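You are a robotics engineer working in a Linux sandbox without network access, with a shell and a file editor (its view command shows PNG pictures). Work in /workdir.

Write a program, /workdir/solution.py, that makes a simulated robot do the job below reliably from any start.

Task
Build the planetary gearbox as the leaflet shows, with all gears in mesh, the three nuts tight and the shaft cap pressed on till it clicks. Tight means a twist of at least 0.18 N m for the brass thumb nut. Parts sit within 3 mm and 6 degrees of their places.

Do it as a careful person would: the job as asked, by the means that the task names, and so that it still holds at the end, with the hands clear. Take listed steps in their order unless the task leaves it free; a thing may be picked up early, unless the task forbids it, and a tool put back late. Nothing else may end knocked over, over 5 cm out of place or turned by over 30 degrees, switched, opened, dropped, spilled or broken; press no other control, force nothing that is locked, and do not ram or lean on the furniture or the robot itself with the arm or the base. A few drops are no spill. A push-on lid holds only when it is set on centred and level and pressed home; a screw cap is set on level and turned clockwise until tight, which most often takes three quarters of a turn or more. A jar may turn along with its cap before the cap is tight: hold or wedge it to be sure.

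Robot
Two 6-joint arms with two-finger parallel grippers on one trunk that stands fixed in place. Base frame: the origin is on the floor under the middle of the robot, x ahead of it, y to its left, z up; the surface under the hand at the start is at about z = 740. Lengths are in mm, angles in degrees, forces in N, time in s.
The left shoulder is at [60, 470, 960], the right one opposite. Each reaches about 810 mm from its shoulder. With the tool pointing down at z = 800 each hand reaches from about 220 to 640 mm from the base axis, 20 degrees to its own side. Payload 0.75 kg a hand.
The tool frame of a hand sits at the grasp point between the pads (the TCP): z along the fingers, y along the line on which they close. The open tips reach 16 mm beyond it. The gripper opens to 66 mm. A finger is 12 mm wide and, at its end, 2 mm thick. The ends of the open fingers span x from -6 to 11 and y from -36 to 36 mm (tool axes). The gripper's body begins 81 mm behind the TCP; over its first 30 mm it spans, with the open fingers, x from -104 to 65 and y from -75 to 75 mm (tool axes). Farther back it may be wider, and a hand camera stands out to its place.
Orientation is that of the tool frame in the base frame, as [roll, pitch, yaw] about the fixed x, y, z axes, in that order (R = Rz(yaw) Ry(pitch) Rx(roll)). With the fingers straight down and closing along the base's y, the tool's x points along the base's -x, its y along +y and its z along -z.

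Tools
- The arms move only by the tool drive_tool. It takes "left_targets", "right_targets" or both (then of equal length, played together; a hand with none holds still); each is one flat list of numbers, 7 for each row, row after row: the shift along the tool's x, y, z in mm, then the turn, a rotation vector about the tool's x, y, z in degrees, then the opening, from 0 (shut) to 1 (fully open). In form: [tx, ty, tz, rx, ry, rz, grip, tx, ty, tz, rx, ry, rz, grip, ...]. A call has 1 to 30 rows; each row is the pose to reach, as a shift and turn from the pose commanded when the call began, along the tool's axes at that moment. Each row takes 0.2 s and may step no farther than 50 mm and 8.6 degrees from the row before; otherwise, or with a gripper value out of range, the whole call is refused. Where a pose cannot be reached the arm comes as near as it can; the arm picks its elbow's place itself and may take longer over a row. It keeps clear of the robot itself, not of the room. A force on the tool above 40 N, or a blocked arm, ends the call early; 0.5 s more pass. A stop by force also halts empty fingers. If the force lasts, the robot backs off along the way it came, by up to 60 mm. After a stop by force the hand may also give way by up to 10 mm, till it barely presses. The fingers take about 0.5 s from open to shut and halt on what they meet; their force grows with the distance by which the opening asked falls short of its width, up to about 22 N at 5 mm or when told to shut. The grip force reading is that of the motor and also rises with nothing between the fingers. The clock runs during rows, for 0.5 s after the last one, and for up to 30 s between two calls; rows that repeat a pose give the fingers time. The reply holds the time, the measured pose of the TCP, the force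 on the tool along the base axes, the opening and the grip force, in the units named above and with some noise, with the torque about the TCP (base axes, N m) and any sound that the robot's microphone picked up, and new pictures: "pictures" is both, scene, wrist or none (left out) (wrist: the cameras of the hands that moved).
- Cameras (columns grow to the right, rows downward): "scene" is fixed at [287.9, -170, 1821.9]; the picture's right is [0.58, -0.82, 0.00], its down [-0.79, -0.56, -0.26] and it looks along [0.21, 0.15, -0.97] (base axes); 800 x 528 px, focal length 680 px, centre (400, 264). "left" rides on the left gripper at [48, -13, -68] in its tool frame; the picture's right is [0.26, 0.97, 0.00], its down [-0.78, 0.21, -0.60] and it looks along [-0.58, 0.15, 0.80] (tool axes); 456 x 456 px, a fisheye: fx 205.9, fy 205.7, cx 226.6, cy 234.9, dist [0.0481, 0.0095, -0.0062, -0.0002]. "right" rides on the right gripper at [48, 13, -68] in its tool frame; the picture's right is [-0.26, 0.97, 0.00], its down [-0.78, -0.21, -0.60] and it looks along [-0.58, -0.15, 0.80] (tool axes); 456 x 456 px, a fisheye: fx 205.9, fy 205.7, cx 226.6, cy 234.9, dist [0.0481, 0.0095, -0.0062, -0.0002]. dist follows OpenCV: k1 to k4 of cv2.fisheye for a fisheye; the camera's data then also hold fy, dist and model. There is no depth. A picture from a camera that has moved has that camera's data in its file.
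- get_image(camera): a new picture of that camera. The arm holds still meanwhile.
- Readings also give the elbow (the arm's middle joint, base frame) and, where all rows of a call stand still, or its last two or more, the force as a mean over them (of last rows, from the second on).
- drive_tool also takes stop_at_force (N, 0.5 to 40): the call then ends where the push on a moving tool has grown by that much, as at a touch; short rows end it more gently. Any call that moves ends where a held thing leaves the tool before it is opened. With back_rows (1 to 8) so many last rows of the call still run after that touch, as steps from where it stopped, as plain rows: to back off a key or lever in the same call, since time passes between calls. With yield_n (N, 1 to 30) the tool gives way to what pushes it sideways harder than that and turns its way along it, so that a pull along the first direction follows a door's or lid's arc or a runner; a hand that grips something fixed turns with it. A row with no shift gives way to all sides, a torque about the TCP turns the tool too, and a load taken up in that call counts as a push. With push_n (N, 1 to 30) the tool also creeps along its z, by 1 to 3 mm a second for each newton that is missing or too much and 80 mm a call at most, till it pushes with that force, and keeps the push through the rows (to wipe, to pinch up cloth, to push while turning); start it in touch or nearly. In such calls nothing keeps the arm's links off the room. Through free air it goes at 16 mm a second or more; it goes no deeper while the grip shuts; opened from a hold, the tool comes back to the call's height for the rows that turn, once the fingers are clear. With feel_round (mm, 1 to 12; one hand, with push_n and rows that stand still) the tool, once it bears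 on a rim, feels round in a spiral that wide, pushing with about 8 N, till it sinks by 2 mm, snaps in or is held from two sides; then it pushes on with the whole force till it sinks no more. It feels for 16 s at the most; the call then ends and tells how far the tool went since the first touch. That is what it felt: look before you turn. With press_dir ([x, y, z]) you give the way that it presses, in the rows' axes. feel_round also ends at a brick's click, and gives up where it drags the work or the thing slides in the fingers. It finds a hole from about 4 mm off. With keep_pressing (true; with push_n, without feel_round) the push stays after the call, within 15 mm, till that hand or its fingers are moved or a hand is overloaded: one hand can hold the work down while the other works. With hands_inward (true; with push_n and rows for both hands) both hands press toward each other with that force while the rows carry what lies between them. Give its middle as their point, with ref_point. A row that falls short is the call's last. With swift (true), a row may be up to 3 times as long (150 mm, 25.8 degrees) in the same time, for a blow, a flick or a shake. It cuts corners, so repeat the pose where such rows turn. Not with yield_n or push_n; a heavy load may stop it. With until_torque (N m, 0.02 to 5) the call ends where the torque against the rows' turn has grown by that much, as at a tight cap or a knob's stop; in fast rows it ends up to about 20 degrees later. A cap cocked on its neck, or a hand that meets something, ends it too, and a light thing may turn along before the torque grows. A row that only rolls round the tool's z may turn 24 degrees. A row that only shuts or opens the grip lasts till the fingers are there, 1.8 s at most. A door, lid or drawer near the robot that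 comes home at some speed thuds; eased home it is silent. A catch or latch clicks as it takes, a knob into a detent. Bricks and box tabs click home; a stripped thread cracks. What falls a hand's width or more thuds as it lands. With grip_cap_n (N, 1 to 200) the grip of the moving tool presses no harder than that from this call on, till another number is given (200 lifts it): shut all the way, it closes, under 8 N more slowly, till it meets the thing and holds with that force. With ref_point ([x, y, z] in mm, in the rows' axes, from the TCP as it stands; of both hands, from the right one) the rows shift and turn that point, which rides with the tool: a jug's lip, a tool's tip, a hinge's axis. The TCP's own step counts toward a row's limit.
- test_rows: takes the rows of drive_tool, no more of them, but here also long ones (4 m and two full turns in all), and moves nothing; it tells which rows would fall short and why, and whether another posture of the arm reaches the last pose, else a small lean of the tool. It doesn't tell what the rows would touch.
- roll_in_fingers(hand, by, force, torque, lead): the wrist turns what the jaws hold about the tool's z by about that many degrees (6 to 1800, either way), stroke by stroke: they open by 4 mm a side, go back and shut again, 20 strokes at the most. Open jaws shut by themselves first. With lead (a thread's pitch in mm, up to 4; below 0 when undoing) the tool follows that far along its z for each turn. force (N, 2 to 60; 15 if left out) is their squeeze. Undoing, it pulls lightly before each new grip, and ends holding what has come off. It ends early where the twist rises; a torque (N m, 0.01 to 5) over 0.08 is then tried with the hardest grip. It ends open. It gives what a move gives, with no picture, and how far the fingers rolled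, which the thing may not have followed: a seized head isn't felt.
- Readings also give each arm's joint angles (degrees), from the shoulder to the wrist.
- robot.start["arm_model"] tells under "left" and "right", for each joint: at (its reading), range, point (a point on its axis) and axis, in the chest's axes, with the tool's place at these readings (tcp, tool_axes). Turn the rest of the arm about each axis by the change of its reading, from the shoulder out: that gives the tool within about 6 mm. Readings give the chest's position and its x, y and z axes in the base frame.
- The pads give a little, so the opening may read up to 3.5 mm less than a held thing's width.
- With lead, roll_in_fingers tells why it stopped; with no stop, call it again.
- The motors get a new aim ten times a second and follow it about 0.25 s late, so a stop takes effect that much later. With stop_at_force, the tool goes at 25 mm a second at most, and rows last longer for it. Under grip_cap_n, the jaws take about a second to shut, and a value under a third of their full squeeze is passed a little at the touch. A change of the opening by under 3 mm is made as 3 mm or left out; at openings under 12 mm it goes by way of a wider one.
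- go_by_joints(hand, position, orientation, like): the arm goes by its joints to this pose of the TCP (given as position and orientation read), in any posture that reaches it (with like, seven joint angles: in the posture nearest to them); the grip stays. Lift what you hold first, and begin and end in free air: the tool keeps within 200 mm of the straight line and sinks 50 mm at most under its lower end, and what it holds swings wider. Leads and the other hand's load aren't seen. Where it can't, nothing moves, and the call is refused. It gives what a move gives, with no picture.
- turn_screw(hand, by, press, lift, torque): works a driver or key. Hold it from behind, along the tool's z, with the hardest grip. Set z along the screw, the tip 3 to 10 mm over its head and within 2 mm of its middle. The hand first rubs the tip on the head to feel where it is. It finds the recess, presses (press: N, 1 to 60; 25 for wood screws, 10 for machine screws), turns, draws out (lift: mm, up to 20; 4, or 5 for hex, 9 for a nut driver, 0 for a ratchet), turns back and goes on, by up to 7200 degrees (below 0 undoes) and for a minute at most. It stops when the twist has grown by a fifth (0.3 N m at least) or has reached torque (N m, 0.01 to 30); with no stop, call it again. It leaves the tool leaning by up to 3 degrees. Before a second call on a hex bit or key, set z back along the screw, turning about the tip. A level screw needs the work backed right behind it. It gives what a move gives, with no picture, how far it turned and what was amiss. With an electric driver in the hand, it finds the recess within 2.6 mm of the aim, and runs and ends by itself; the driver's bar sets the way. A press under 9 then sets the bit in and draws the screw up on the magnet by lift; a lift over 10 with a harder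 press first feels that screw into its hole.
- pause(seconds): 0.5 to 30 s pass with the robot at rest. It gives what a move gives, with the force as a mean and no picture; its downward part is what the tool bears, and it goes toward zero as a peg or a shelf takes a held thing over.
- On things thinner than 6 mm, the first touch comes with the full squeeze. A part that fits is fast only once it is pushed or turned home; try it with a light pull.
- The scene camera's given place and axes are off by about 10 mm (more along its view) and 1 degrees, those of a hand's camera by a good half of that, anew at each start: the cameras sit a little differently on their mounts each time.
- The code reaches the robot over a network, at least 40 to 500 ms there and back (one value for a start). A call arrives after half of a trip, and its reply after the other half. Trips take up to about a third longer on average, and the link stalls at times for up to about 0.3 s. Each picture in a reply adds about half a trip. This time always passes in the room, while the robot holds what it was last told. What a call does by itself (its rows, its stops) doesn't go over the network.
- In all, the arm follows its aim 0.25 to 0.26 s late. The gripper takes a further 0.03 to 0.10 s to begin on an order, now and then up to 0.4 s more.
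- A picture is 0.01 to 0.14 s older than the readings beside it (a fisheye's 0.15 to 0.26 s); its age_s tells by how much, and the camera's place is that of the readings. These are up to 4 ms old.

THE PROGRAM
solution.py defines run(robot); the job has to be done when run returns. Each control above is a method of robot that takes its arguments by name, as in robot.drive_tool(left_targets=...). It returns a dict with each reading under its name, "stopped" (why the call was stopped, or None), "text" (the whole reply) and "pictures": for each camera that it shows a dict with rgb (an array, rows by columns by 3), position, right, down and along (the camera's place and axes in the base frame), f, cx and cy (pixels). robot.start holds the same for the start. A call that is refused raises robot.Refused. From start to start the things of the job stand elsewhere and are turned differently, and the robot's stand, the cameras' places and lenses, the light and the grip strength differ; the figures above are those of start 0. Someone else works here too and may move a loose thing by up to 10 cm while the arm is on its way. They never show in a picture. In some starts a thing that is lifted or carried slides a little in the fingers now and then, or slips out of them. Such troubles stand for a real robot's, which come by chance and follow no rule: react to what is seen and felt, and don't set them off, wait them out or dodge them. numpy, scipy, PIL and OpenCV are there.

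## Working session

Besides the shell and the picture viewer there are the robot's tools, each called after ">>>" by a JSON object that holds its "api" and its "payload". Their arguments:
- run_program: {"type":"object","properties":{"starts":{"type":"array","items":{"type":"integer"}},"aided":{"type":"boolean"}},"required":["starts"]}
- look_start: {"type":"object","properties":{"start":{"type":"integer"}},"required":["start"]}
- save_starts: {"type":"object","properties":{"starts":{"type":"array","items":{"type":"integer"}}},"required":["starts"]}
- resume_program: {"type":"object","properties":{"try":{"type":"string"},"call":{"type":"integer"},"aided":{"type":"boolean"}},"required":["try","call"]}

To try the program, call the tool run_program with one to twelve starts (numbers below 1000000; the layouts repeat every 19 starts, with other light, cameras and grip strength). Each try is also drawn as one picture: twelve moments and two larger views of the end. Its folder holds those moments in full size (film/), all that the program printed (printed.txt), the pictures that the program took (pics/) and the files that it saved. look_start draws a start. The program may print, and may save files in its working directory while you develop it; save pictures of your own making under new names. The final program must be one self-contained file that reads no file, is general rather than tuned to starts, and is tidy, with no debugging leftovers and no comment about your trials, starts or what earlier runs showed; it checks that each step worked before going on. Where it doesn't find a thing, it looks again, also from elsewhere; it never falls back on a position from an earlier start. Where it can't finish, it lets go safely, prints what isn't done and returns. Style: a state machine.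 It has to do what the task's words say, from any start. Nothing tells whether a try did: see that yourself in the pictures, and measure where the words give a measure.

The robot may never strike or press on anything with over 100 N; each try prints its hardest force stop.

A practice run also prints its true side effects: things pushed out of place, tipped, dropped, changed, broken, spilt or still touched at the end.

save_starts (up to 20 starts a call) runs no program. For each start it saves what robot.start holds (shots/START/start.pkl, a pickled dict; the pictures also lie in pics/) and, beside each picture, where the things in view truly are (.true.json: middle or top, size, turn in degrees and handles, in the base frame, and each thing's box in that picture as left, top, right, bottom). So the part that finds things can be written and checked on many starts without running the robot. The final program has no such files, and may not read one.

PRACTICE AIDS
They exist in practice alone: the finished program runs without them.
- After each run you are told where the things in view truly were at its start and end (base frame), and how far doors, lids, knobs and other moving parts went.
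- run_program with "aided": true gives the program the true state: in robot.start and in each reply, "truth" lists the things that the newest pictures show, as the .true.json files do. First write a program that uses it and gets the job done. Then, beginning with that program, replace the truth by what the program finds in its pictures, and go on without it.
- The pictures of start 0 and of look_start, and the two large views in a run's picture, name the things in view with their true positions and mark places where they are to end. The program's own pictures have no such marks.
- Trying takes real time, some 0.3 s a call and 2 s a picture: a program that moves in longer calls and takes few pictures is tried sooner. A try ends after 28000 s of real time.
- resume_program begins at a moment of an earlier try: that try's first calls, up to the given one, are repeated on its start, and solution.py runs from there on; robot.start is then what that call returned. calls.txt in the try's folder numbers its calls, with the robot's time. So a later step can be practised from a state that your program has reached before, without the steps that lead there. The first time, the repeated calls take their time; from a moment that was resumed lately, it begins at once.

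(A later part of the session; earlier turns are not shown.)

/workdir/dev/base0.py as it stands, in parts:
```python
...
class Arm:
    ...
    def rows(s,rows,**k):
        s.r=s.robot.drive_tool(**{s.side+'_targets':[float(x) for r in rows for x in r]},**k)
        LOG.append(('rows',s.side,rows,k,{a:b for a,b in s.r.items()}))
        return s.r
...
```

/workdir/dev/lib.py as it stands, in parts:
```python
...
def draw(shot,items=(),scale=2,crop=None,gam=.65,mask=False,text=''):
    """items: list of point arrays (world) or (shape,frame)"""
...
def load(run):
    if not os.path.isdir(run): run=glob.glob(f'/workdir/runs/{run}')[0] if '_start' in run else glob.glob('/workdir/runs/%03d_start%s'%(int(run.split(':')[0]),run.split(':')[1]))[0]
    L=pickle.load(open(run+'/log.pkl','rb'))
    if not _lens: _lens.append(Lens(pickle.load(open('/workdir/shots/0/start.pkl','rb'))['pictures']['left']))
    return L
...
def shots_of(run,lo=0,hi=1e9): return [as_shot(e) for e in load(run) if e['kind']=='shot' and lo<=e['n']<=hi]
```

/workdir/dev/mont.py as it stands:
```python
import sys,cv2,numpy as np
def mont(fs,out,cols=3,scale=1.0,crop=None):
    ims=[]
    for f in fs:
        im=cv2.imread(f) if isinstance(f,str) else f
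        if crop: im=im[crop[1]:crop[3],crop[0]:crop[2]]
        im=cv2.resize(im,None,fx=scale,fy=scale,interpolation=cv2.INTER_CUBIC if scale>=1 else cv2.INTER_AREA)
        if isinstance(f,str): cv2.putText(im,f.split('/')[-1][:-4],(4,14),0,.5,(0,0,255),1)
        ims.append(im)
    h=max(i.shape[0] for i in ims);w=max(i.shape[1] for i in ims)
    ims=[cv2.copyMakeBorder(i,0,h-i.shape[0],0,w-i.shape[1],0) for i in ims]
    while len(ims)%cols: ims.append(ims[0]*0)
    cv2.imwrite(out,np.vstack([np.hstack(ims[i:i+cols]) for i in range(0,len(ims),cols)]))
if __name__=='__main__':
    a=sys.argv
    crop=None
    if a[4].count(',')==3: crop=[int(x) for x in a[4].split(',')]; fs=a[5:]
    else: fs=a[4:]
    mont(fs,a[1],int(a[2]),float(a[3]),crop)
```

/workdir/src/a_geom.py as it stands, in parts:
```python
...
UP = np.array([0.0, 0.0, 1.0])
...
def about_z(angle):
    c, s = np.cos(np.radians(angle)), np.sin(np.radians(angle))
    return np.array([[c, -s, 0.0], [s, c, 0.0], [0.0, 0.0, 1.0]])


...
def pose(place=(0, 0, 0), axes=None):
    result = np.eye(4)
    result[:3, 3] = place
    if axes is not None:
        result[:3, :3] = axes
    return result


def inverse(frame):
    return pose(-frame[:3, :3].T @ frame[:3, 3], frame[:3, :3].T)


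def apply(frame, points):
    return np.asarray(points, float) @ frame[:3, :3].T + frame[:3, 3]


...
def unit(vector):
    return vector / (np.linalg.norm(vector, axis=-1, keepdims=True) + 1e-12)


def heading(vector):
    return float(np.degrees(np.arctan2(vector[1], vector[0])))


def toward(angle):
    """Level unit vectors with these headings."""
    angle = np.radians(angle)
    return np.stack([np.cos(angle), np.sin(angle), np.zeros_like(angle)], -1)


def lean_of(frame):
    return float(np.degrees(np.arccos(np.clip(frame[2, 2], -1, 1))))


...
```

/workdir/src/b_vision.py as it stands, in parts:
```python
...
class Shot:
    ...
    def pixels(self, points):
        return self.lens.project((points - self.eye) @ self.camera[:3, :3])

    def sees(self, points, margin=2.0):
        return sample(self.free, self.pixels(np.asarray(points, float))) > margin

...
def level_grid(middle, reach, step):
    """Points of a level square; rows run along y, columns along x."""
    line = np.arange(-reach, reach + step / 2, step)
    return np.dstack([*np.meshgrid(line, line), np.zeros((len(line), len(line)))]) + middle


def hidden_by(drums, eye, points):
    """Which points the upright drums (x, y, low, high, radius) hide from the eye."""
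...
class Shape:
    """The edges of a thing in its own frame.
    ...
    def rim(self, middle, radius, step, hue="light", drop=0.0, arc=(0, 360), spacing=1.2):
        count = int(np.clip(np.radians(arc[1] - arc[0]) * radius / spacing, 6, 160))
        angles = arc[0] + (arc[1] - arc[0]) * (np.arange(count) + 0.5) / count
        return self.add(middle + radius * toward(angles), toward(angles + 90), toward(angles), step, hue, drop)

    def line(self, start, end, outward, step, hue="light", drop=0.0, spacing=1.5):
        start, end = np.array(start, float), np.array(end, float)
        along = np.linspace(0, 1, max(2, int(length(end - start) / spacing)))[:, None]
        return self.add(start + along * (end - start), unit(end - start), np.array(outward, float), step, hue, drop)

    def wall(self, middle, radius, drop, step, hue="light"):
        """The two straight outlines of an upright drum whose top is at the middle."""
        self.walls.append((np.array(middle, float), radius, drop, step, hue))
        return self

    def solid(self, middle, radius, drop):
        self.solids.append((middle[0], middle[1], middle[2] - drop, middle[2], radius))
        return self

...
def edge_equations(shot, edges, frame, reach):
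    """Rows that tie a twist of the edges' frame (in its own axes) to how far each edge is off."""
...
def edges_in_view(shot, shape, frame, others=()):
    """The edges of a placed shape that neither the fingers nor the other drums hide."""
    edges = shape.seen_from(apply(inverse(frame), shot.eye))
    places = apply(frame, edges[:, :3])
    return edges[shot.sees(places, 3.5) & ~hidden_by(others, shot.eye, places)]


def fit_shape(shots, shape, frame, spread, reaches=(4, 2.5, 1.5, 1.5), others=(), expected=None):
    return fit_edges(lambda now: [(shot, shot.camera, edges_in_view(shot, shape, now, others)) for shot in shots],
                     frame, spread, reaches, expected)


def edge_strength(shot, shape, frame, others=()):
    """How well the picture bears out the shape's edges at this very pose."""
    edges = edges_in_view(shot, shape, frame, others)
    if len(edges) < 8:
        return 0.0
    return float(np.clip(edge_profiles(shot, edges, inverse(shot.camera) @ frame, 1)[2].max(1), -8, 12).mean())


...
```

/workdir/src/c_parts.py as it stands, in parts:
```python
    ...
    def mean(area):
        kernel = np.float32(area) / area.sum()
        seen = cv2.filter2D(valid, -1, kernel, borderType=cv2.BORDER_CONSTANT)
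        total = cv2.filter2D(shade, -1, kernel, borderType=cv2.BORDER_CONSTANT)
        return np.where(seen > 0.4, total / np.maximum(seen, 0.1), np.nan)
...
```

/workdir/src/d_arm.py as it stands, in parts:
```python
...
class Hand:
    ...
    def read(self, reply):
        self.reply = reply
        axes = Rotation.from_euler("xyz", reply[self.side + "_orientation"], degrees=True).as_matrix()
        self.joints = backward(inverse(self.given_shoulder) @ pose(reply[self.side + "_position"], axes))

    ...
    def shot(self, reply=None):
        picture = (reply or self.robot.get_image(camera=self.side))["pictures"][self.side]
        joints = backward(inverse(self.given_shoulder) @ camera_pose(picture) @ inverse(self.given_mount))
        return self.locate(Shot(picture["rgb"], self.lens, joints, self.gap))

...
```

>>> {"api": "resume_program", "payload": {"try": "008_start0", "call": 22, "aided": true}}

```text
start 0: the program ran to its end; ended at 117 s after 30 calls; force stops 0; side effects: none; picture: runs/014_start0/film.png
truly, at the start (base frame, mm): steel dowel middle [430.0, 150.0, 763.0], turned -90.0 degrees; planet gear middle [440.0, 395.0, 759.0], turned -90.0 degrees; steel dowel middle [488.0, 150.0, 763.0], turned -90.0 degrees; planet gear middle [445.0, 207.0, 755.0], turned -16.0 degrees; steel dowel middle [546.0, 150.0, 763.0], turned -90.0 degrees; planet gear middle [376.0, 145.0, 753.0], turned 53.0 degrees; blue bearing middle [510.0, 400.0, 757.0], turned -90.0 degrees; blue bearing middle [510.0, 340.0, 757.0], turned -90.0 degrees; blue bearing middle [510.0, 280.0, 757.0], turned -90.0 degrees; blue bearing middle [510.0, 220.0, 757.0], turned -90.0 degrees; sun gear middle [640.0, 210.0, 780.0], turned -90.0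 degrees; ring gear middle [645.0, 360.0, 760.0], turned 148.0 degrees; three-armed cover middle [601.0, -320.0, 761.0], turned -90.0 degrees; hand crank middle [686.0, -87.0, 765.0], turned 92.0 degrees; brass thumb nut middle [435.0, -140.0, 758.0], turned -90.0 degrees; brass thumb nut middle [435.0, -205.0, 758.0], turned -90.0 degrees
truly, at the end (base frame, mm): steel dowel middle [430.0, 150.0, 763.0], turned -90.0 degrees; planet gear middle [440.0, 395.0, 759.0], turned -90.0 degrees; steel dowel middle [488.0, 150.0, 763.0], turned -90.0 degrees; planet gear middle [445.0, 207.0, 755.0], turned -16.0 degrees; steel dowel middle [546.0, 150.0, 763.0], turned -90.0 degrees; planet gear middle [376.0, 145.0, 753.0], turned 53.0 degrees; blue bearing middle [510.0, 400.0, 757.0], turned -90.0 degrees; blue bearing middle [510.0, 340.0, 757.0], turned -90.0 degrees; blue bearing middle [510.0, 280.0, 757.0], turned -90.0 degrees; blue bearing middle [510.0, 220.0, 757.0], turned -90.0 degrees; sun gear middle [640.0, 210.0, 780.0], turned -90.0 degrees; ring gear middle [645.0, 360.0, 760.0], turned 148.0 degrees; three-armed cover middle [601.0, -320.0, 761.0], turned -90.0 degrees; hand crank middle [686.0, -87.0, 765.0], turned 92.0 degrees; brass thumb nut middle [435.0, -140.0, 758.0], turned -90.0 degrees; brass thumb nut middle [435.0, -205.0, 758.0], turned -90.0 degrees
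calls 52 real 31 cpu 1
```

```bash
cd /workdir; cat > dev/t9.py <<'E'
from lib import *
S=shots_of('14:0'); O=np.array([525,10,756.5]); ims=[]
P=((440, 395, 760), (640, 210, 780), (645, 360, 760),(601, -320, 762), (686, -87, 765), (435, -205, 760), (441, -440, 751))
H=(65,70,160,160,70,45,45)
for k in range(3):
  for i,(p,h) in enumerate(zip(P,H)):
    if i in (2,3): continue
    ims.append(draw(S[3*i+k],[],155/h,(np.array(p)-O,h),gam=.8,text=S[3*i+k].n))
mont(ims,'v/a.png',5,1)
mont([draw(S[i],[],1.7,gam=.8) for i in (6,9)],'v/b.png',2,1)
E
python3 dev/t9.py
```

```text
(no output)
```

View /workdir/v/a.png

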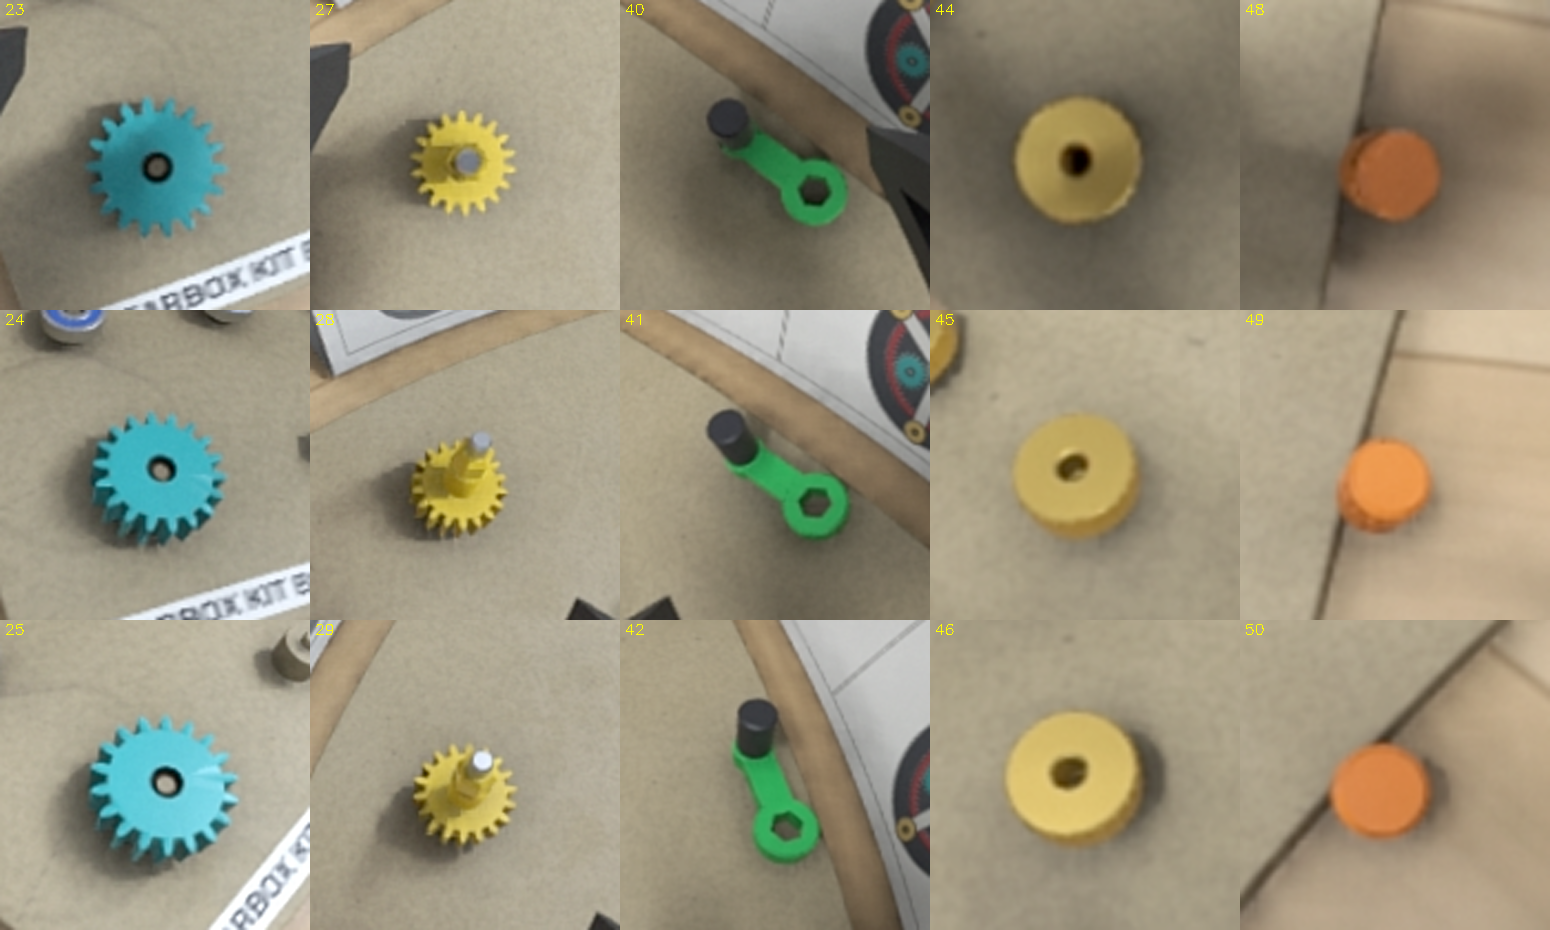

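View /workdir/v/b.png

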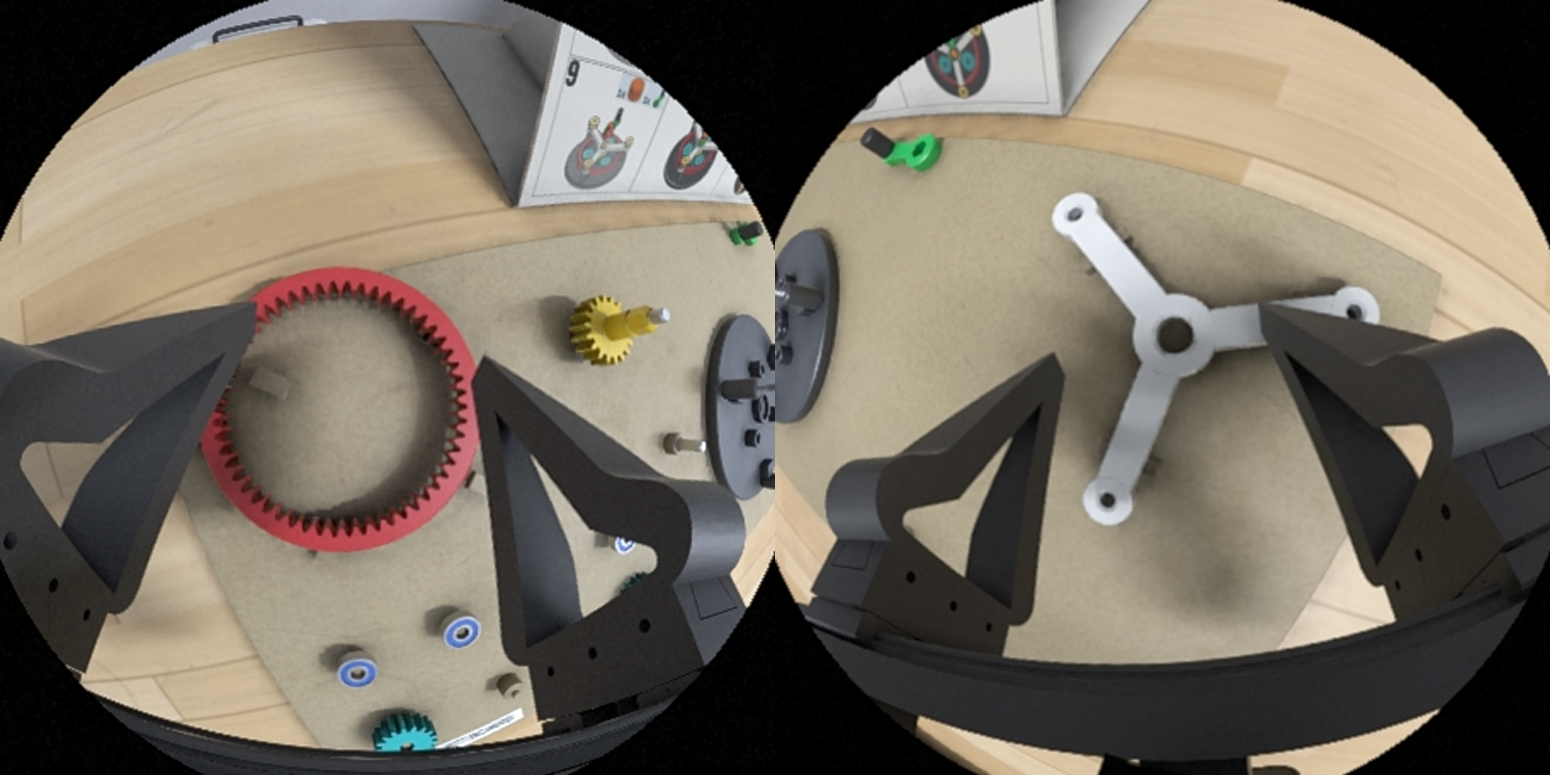

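```bash
cd /workdir; cat >> src/c_parts.py <<'E'


def add_teeth(shape, count, flank, hue, inward=False):
    """The flanks (radius, half thickness) of the teeth on a top face; one tooth points along x."""
    flank = np.array(flank, float)
    for angle in np.arange(count) * 360.0 / count:
        out, aside = toward(angle), toward(angle + 90)
        for side in (-1, 1):
            corners = flank[:, :1] * out + side * flank[:, 1:] * aside
            shape.add((corners[1:] + corners[:-1]) / 2, unit(np.diff(corners, axis=0)), side * aside, 1, hue)
        if not inward:
            gap = toward(angle + 180 / count)
            shape.add(np.array([GEAR_ROOT * gap]), np.cross(UP, gap), gap, 1, hue)
    return shape


GEAR_ROOT = 15.6
GEAR_FLANK = ((16.4, 1.5), (17.6, 1.35), (18.6, 1.0), (19.6, 0.55))
RING_FLANK = ((52.6, 0.7), (54.0, 1.25), (55.4, 1.9))
CRANK_ARM = 40.0
ORIGIN = np.zeros(3)


def dowel_shape():
    return Shape().rim(ORIGIN, 3.9, 0, "white", spacing=0.8).wall(ORIGIN, 4.0, 20, 0).solid(ORIGIN, 4.0, 30)


def bearing_shape():
    shape = Shape().rim(ORIGIN, 9.5, 1, "blue").rim(ORIGIN, 6.0, -1, "blue")
    return shape.rim(ORIGIN, 11.0, 0, spacing=2).rim(ORIGIN, 4.2, -1, spacing=2).solid(ORIGIN, 11.0, 7)


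def planet_shape():
    return add_teeth(Shape(), 18, GEAR_FLANK, "teal").rim(ORIGIN, 4.6, -1, "teal").solid(ORIGIN, 17.0, 14)


def sun_shape():
    shape = add_teeth(Shape(), 18, GEAR_FLANK, "yellow").solid(ORIGIN, 17.0, 14).solid(31 * UP, 7.0, 31)
    return shape.rim(39 * UP, 3.9, -1, "yellow", spacing=0.8).solid(39 * UP, 4.0, 8)


def ring_shape():
    return add_teeth(Shape(), 54, RING_FLANK, "red", True).rim(ORIGIN, 64.0, 1, "red", drop=14)


def cover_shape():
    shape = Shape().rim(ORIGIN, 7.6, -1, "white")
    for angle in (0.0, 120.0, 240.0):
        out, aside = toward(angle), toward(angle + 90)
        shape.rim(ORIGIN, 16.0, 1, "white", arc=(angle + 32, angle + 88))
        shape.rim(75 * out, 11.0, 1, "white", arc=(angle - 130, angle + 130)).rim(75 * out, 3.8, -1, "white")
        for side in (-1, 1):
            shape.line(18 * out + side * 7 * aside, 63 * out + side * 7 * aside, side * aside, 1, "white", spacing=2.5)
    return shape


def nut_shape():
    return Shape().rim(ORIGIN, 13.0, 1, "yellow", drop=14).rim(ORIGIN, 3.6, -1, spacing=0.8).solid(ORIGIN, 13.0, 14)


def crank_shape():
    shape = Shape().rim(ORIGIN, 14.0, 1, "green", drop=10, arc=(35, 325))
    for angle in np.arange(30.0, 360.0, 60.0):
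        out, aside = toward(angle), toward(angle + 90)
        shape.line(6.3 * out - 2.4 * aside, 6.3 * out + 2.4 * aside, out, -1, "green", spacing=1.1)
    for side in (-1, 1):
        shape.line((15, 6.5 * side, 0), (31, 6.5 * side, 0), (0, side, 0), 1, "green", drop=10)
    handle = np.array([CRANK_ARM, 0.0, 25.0])
    return shape.rim(handle, 6.5, -1, drop=24).wall(handle, 6.5, 20, -1).solid(handle, 6.5, 25)


def cap_shape():
    return Shape().rim(ORIGIN, 10.0, 1, "red", drop=22, spacing=1.0).wall(ORIGIN, 10.0, 22, 1, "red").solid(ORIGIN, 10.0, 22)
E
python3 - <<'E'
s=open('/workdir/dev/lib.py').read()
s+='''
def ortho(shot,frame,reach,step,gam=.8,shape=None):
    G=level_grid(np.zeros(3),reach,step); px=shot.pixels(apply(frame,G)).astype(np.float32)
    im=(255*(np.clip(cv2.remap(shot.rgb,px,None,cv2.INTER_CUBIC),0,255)[...,::-1]/255)**gam).astype(np.uint8).copy()
    if shape is not None:
        P=edges_in_view(shot,shape,frame)[:,:3]; e=apply(inverse(frame),shot.eye); P=e+(P-e)*(e[2]/(e[2]-P[:,2:]))
        for p in (P[:,:2]+reach)/step: cv2.circle(im,(int(p[0]*8),int(p[1]*8)),8,(0,0,0) if im[int(np.clip(p[1],0,len(im)-1)),int(np.clip(p[0],0,len(im)-1)),2]>200 else (0,0,255),-1,cv2.LINE_AA,3)
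    return im[::-1].copy()
def groups(build):
    ids=[]; old=Shape.add
    def add(self,places,*a,**k):
        ids.extend([sys._getframe(1).f_code.co_name[0]+str(round(float(np.linalg.norm(places-places.mean(0),axis=1).mean()),1))+'@%d'%np.hypot(*places.mean(0)[:2])]*len(places)); return old(self,places,*a,**k)
    Shape.add=add; sh=build(); Shape.add=old; return sh,ids
def residuals(shots,build,frames):
    sh,ids=groups(build); out={}
    for s,F in zip(shots,frames):
        eye=apply(inverse(F),s.eye); P=sh.points.copy(); P[:,2]-=(((eye-P[:,:3])*P[:,6:9]).sum(1)>0)*P[:,9]
        ok=s.sees(apply(F,P[:,:3]),3.5)&~hidden_by(sh.solids,eye,P[:,:3]); rows,m,w=edge_equations(s,P[ok],inverse(s.camera)@F,3)
        mm=m/np.maximum((rows[:,3:]*P[ok,6:9]).sum(1),.1)
        for i,a,b in zip(np.array(ids)[ok],mm,w):
            if b>.2: out.setdefault(str(i),[]).append(a)
    return {k:'%.2f/%.2f'%(np.median(v),np.median(abs(v-np.median(v)))) for k,v in out.items()}
'''
open('/workdir/dev/lib.py','w').write(s)
E
cat > dev/t9.py <<'E'
from lib import *
S=shots_of('14:0'); O=np.array([525,10,756.5]); ims=[]
P=((planet_shape,(440, 395, 766),20,28), (sun_shape,(640, 210, 771),20,28), (ring_shape,(645, 360, 767),6.7,70),(cover_shape,(582, -320, 766),120,90), (crank_shape,(686, -104, 758),360,52), (nut_shape,(435, -205, 765),1,20), (cap_shape,(441, -440, 762),1,20))
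for i,(b,p,per,h) in enumerate(P):
    sh=b(); ss=S[3*i:3*i+3]; s=ss[0]; c=np.array(p)-O
    best=max(((edge_strength(s,sh,F),k,F) for k,F in enumerate(pose(c+(x,y,0),about_z(a)) for x in range(-4,5,2) for y in range(-4,5,2) for a in np.arange(0,per,max(per/36,3)))))[2]
    f=fit_shape(ss,sh,best,(5,5,5,5,5,5),(6,4,3,2,2))
    Fs=[fit_shape([x],sh,f.frame,(.3,.3,1,2,2,.5),(3,2,2)).frame for x in ss]
    print(b.__name__,f.frame[:3,3]+O,'tilt %.1f yaw %.1f'%(lean_of(f.frame),heading(f.frame[:,0])),'%.2f'%f.share,residuals(ss,b,Fs))
    ims+=[ortho(ss[k],Fs[k],h,h/190,shape=sh)[:380,:380] for k in ((0,1) if i in (1,4,5,6,3) else (0,))]
mont(ims,'v/a.png',4,1)
E
python3 dev/t9.py
```

```text
planet_shape [436.64 396.14 764.36] tilt 0.8 yaw 9.8 0.83 {'a0.8@18': '0.12/0.09', 'a0.0@15': '0.04/0.08', 'r4.6@0': '-0.44/0.11'}
sun_shape [638.07 212.08 768.72] tilt 0.9 yaw 9.7 0.60 {'a0.8@18': '0.42/0.33', 'a0.0@15': '0.50/0.50', 'r3.9@0': '-0.61/0.51'}
ring_shape [642.3  362.68 762.07] tilt 4.1 yaw 1.4 0.73 {'a0.8@54': '0.12/0.14', 'r64.0@0': '-0.01/0.08'}
cover_shape [ 578.49 -317.01  764.01] tilt 0.7 yaw 21.9 0.06 {'r10.1@78': '0.79/1.35', 'r3.8@75': '0.39/0.53', 'l11.9@41': '-0.01/1.19', 'r3.9@15': '-0.03/1.04', 'r7.6@0': '-0.38/0.00'}
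crank_shape [ 685.9  -105.26  754.06] tilt 1.6 yaw 91.8 0.52 {'r13.5@3': '-1.05/0.44', 'l1.6@6': '-0.45/0.39', 'l4.4@23': '0.11/0.19', 'r6.5@39': '0.43/0.28'}
nut_shape [ 432.7  -204.58  762.85] tilt 10.2 yaw 0.4 0.76 {'r13.0@0': '0.03/0.24', 'r3.6@0': '-0.25/0.22'}
cap_shape [ 436.92 -438.32  752.81] tilt 3.2 yaw -0.0 0.46 {'r10.0@0': '-0.01/0.22'}
```

View /workdir/v/a.png

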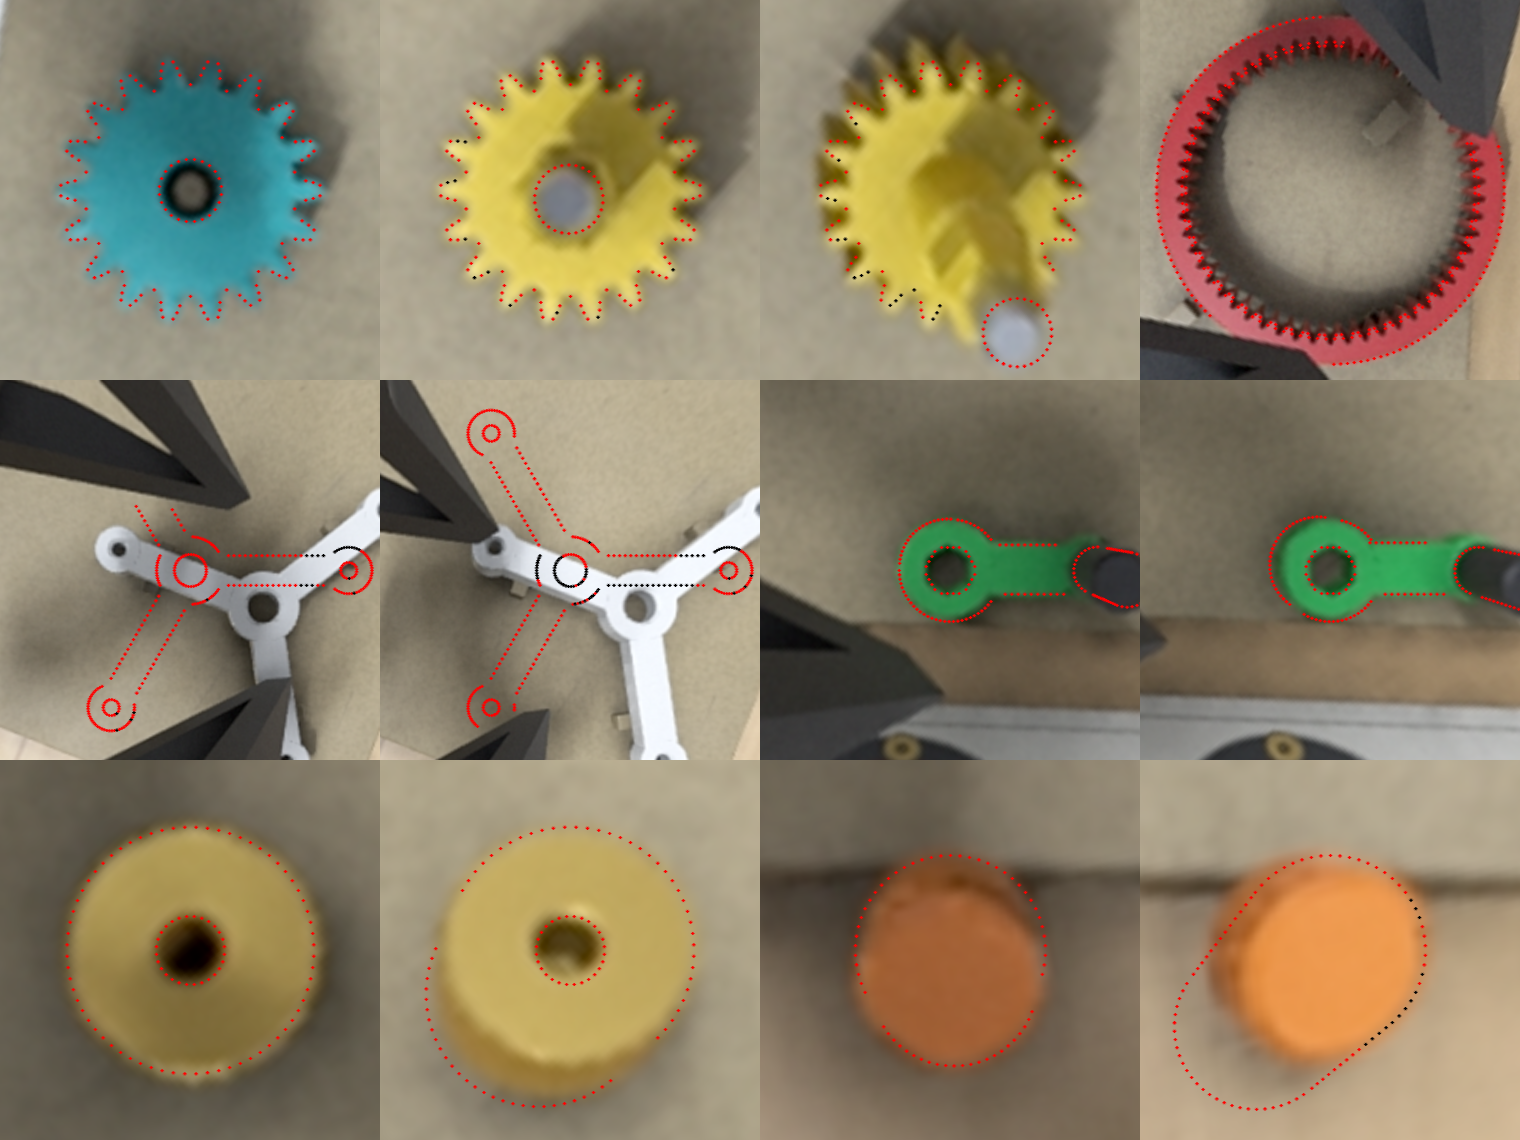

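```bash
cd /workdir; python3 - <<'E'
s=open('/workdir/src/c_parts.py').read()
s=s.replace("rim(ORIGIN, 4.6, -1, \"teal\")","rim(ORIGIN, 4.2, -1, \"teal\")").replace("((16.4, 1.5), (17.6, 1.35), (18.6, 1.0), (19.6, 0.55))","((16.4, 1.65), (17.6, 1.5), (18.6, 1.15), (19.6, 0.65))")
s=s.replace("rim(39 * UP, 3.9, -1, \"yellow\"","rim(39 * UP, 3.8, 1, \"white\"").replace("rim(ORIGIN, 14.0, 1, \"green\"","rim(ORIGIN, 13.5, 1, \"green\"")
open('/workdir/src/c_parts.py','w').write(s)
E
cat > dev/t9.py <<'E'
from lib import *
seen={}
for r in ('9:0','11:0','12:0','14:0'):
  for e in load(r):
    if e['kind']=='shot':
        th=e['truth']; th=th['things'] if isinstance(th,dict) else th
        for t in th:
            if t['name'][:3] in ('sha','han','thr','sun','rin'): seen[t['name']]={k:v for k,v in t.items() if k!='box'}
for v in seen.values(): print(v)
S=shots_of('14:0'); O=np.array([525,10,756.5]); ims=[]
P=((3,cover_shape,(617, -317, 764),120,90), (4,crank_shape,(686, -104, 756),360,32))
for i,b,p,per,h in P:
    sh=b(); ss=S[3*i:3*i+3]; s=ss[0]; c=np.array(p)-O
    best=max(((edge_strength(s,sh,F),k,F) for k,F in enumerate(pose(c+(x,y,0),about_z(a)) for x in range(-4,5,2) for y in range(-4,5,2) for a in np.arange(0,per,max(per/60,2)))))[2]
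    f=fit_shape(ss,sh,best,(5,5,5,5,5,5) if i==3 else (.1,.1,5,5,5,5),(6,4,3,2,2))
    Fs=[fit_shape([x],sh,f.frame,(.3,.3,1,2,2,.5),(3,2,2)).frame for x in ss]
    print(b.__name__,f.frame[:3,3]+O,'tilt %.1f yaw %.1f'%(lean_of(f.frame),heading(f.frame[:,0])),'%.2f'%f.share,residuals(ss,b,Fs))
    ims+=[ortho(ss[k],Fs[k],h,h/190,shape=sh)[:380,:380] for k in (0,1)]
# side views
def side(s,c,h=30):
    d=unit((c-s.eye)*[1,1,0]); F=pose(c,np.c_[np.cross(d,UP),UP,-d]); im=ortho(s,F,h,h/190)[:380,:380].copy()
    for z in range(-30,31,5): y=int(190-z*190/h); cv2.line(im,(183,y),(197,y),(0,0,255)); cv2.putText(im,str(int(c[2]+z+756.5)),(200,y+4),0,.35,(0,0,255))
    return im
ims+=[side(S[6],np.array([638,212,785])-O,36),side(S[9],np.array([686,-105,760])-O,45),side(S[9],np.array([433,-204,757])-O),side(S[10],np.array([437,-438,750])-O)]
mont(ims,'v/a.png',4,1)
E
python3 dev/t9.py
```

```text
{'name': 'sun gear', 'centre': [640.0, 210.0, 780.0], 'size': [40.0, 39.0, 61.0], 'yaw': -90.0, 'tilt': 0, 'foot_top_z': [749.0, 810.0]}
{'name': 'ring gear', 'centre': [645.0, 360.0, 760.0], 'size': [128.0, 128.0, 14.0], 'yaw': 148.0, 'tilt': 4, 'foot_top_z': [747.0, 772.0]}
{'name': 'three-armed cover', 'centre': [601.0, -320.0, 761.0], 'size': [152.0, 134.0, 10.0], 'yaw': -90.0, 'tilt': 0, 'foot_top_z': [756.0, 766.0]}
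{'name': 'hand crank', 'centre': [686.0, -87.0, 765.0], 'size': [61.0, 28.0, 35.0], 'yaw': 92.0, 'tilt': 0, 'foot_top_z': [748.0, 783.0]}
{'name': 'shaft cap', 'centre': [441.0, -440.0, 751.0], 'size': [19.0, 19.0, 15.0], 'yaw': 37.0, 'tilt': 28, 'foot_top_z': [738.0, 764.0]}
cover_shape [ 616.67 -320.05  762.23] tilt 0.3 yaw 60.1 0.53 {'r7.6@0': '0.02/0.18', 'r3.9@15': '1.09/0.11', 'r10.1@78': '0.04/0.12', 'r3.8@75': '-0.26/0.35', 'l11.9@41': '1.00/0.12'}
crank_shape [ 685.73 -105.63  754.66] tilt 0.0 yaw 91.9 0.63 {'r13.0@3': '-0.55/0.37', 'l1.6@6': '-0.38/0.34', 'l4.4@23': '-0.01/0.14', 'r6.5@39': '0.37/0.34'}
```

```bash
cd /workdir; ls; wc -l src/* dev/*; cat build.py
```

```text
build.py
dev
pics
runs
shots
solution.py
src
start0
v
      145 src/a_geom.py
      307 src/b_vision.py
      146 src/c_parts.py
      166 src/d_arm.py
       13 dev/a2.py
        9 dev/a3.py
        8 dev/a4.py
        9 dev/a5.py
       37 dev/armfit.py
       40 dev/ba.py
       40 dev/base0.py
       74 dev/base1.py
       16 dev/cam.py
       27 dev/d5.py
       19 dev/e1.py
       16 dev/e2.py
       32 dev/e3.py
       30 dev/e4.py
       64 dev/fing.py
       49 dev/gauge.py
       96 dev/harness.py
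       22 dev/k0.py
       63 dev/lib.py
       19 dev/mont.py
   333303 dev/old.pkl
       22 dev/plot.py
       49 dev/sfm.py
       11 dev/sheet.py
       10 dev/show.py
       10 dev/t.py
       13 dev/t1.py
       17 dev/t2.py
       50 dev/t3.py
       21 dev/t4.py
        8 dev/t5.py
       15 dev/t6.py
       17 dev/t7.py
        5 dev/t8.py
       25 dev/t9.py
      127 dev/x0.py
       11 dev/x1.py
       12 dev/z1.py
   335173 total
import sys,glob
src=''.join(open(f).read() for f in sorted(glob.glob('/workdir/src/[a-y]_*.py')))
if len(sys.argv)>1:
    src+=open('/workdir/dev/harness.py').read()+''.join('\n'+open(f).read() for f in sys.argv[1:])
else: src+=open('/workdir/src/z_run.py').read()
compile(src,'solution.py','exec'); open('/workdir/solution.py','w').write(src); print(len(src.split('\n')),'lines')
```

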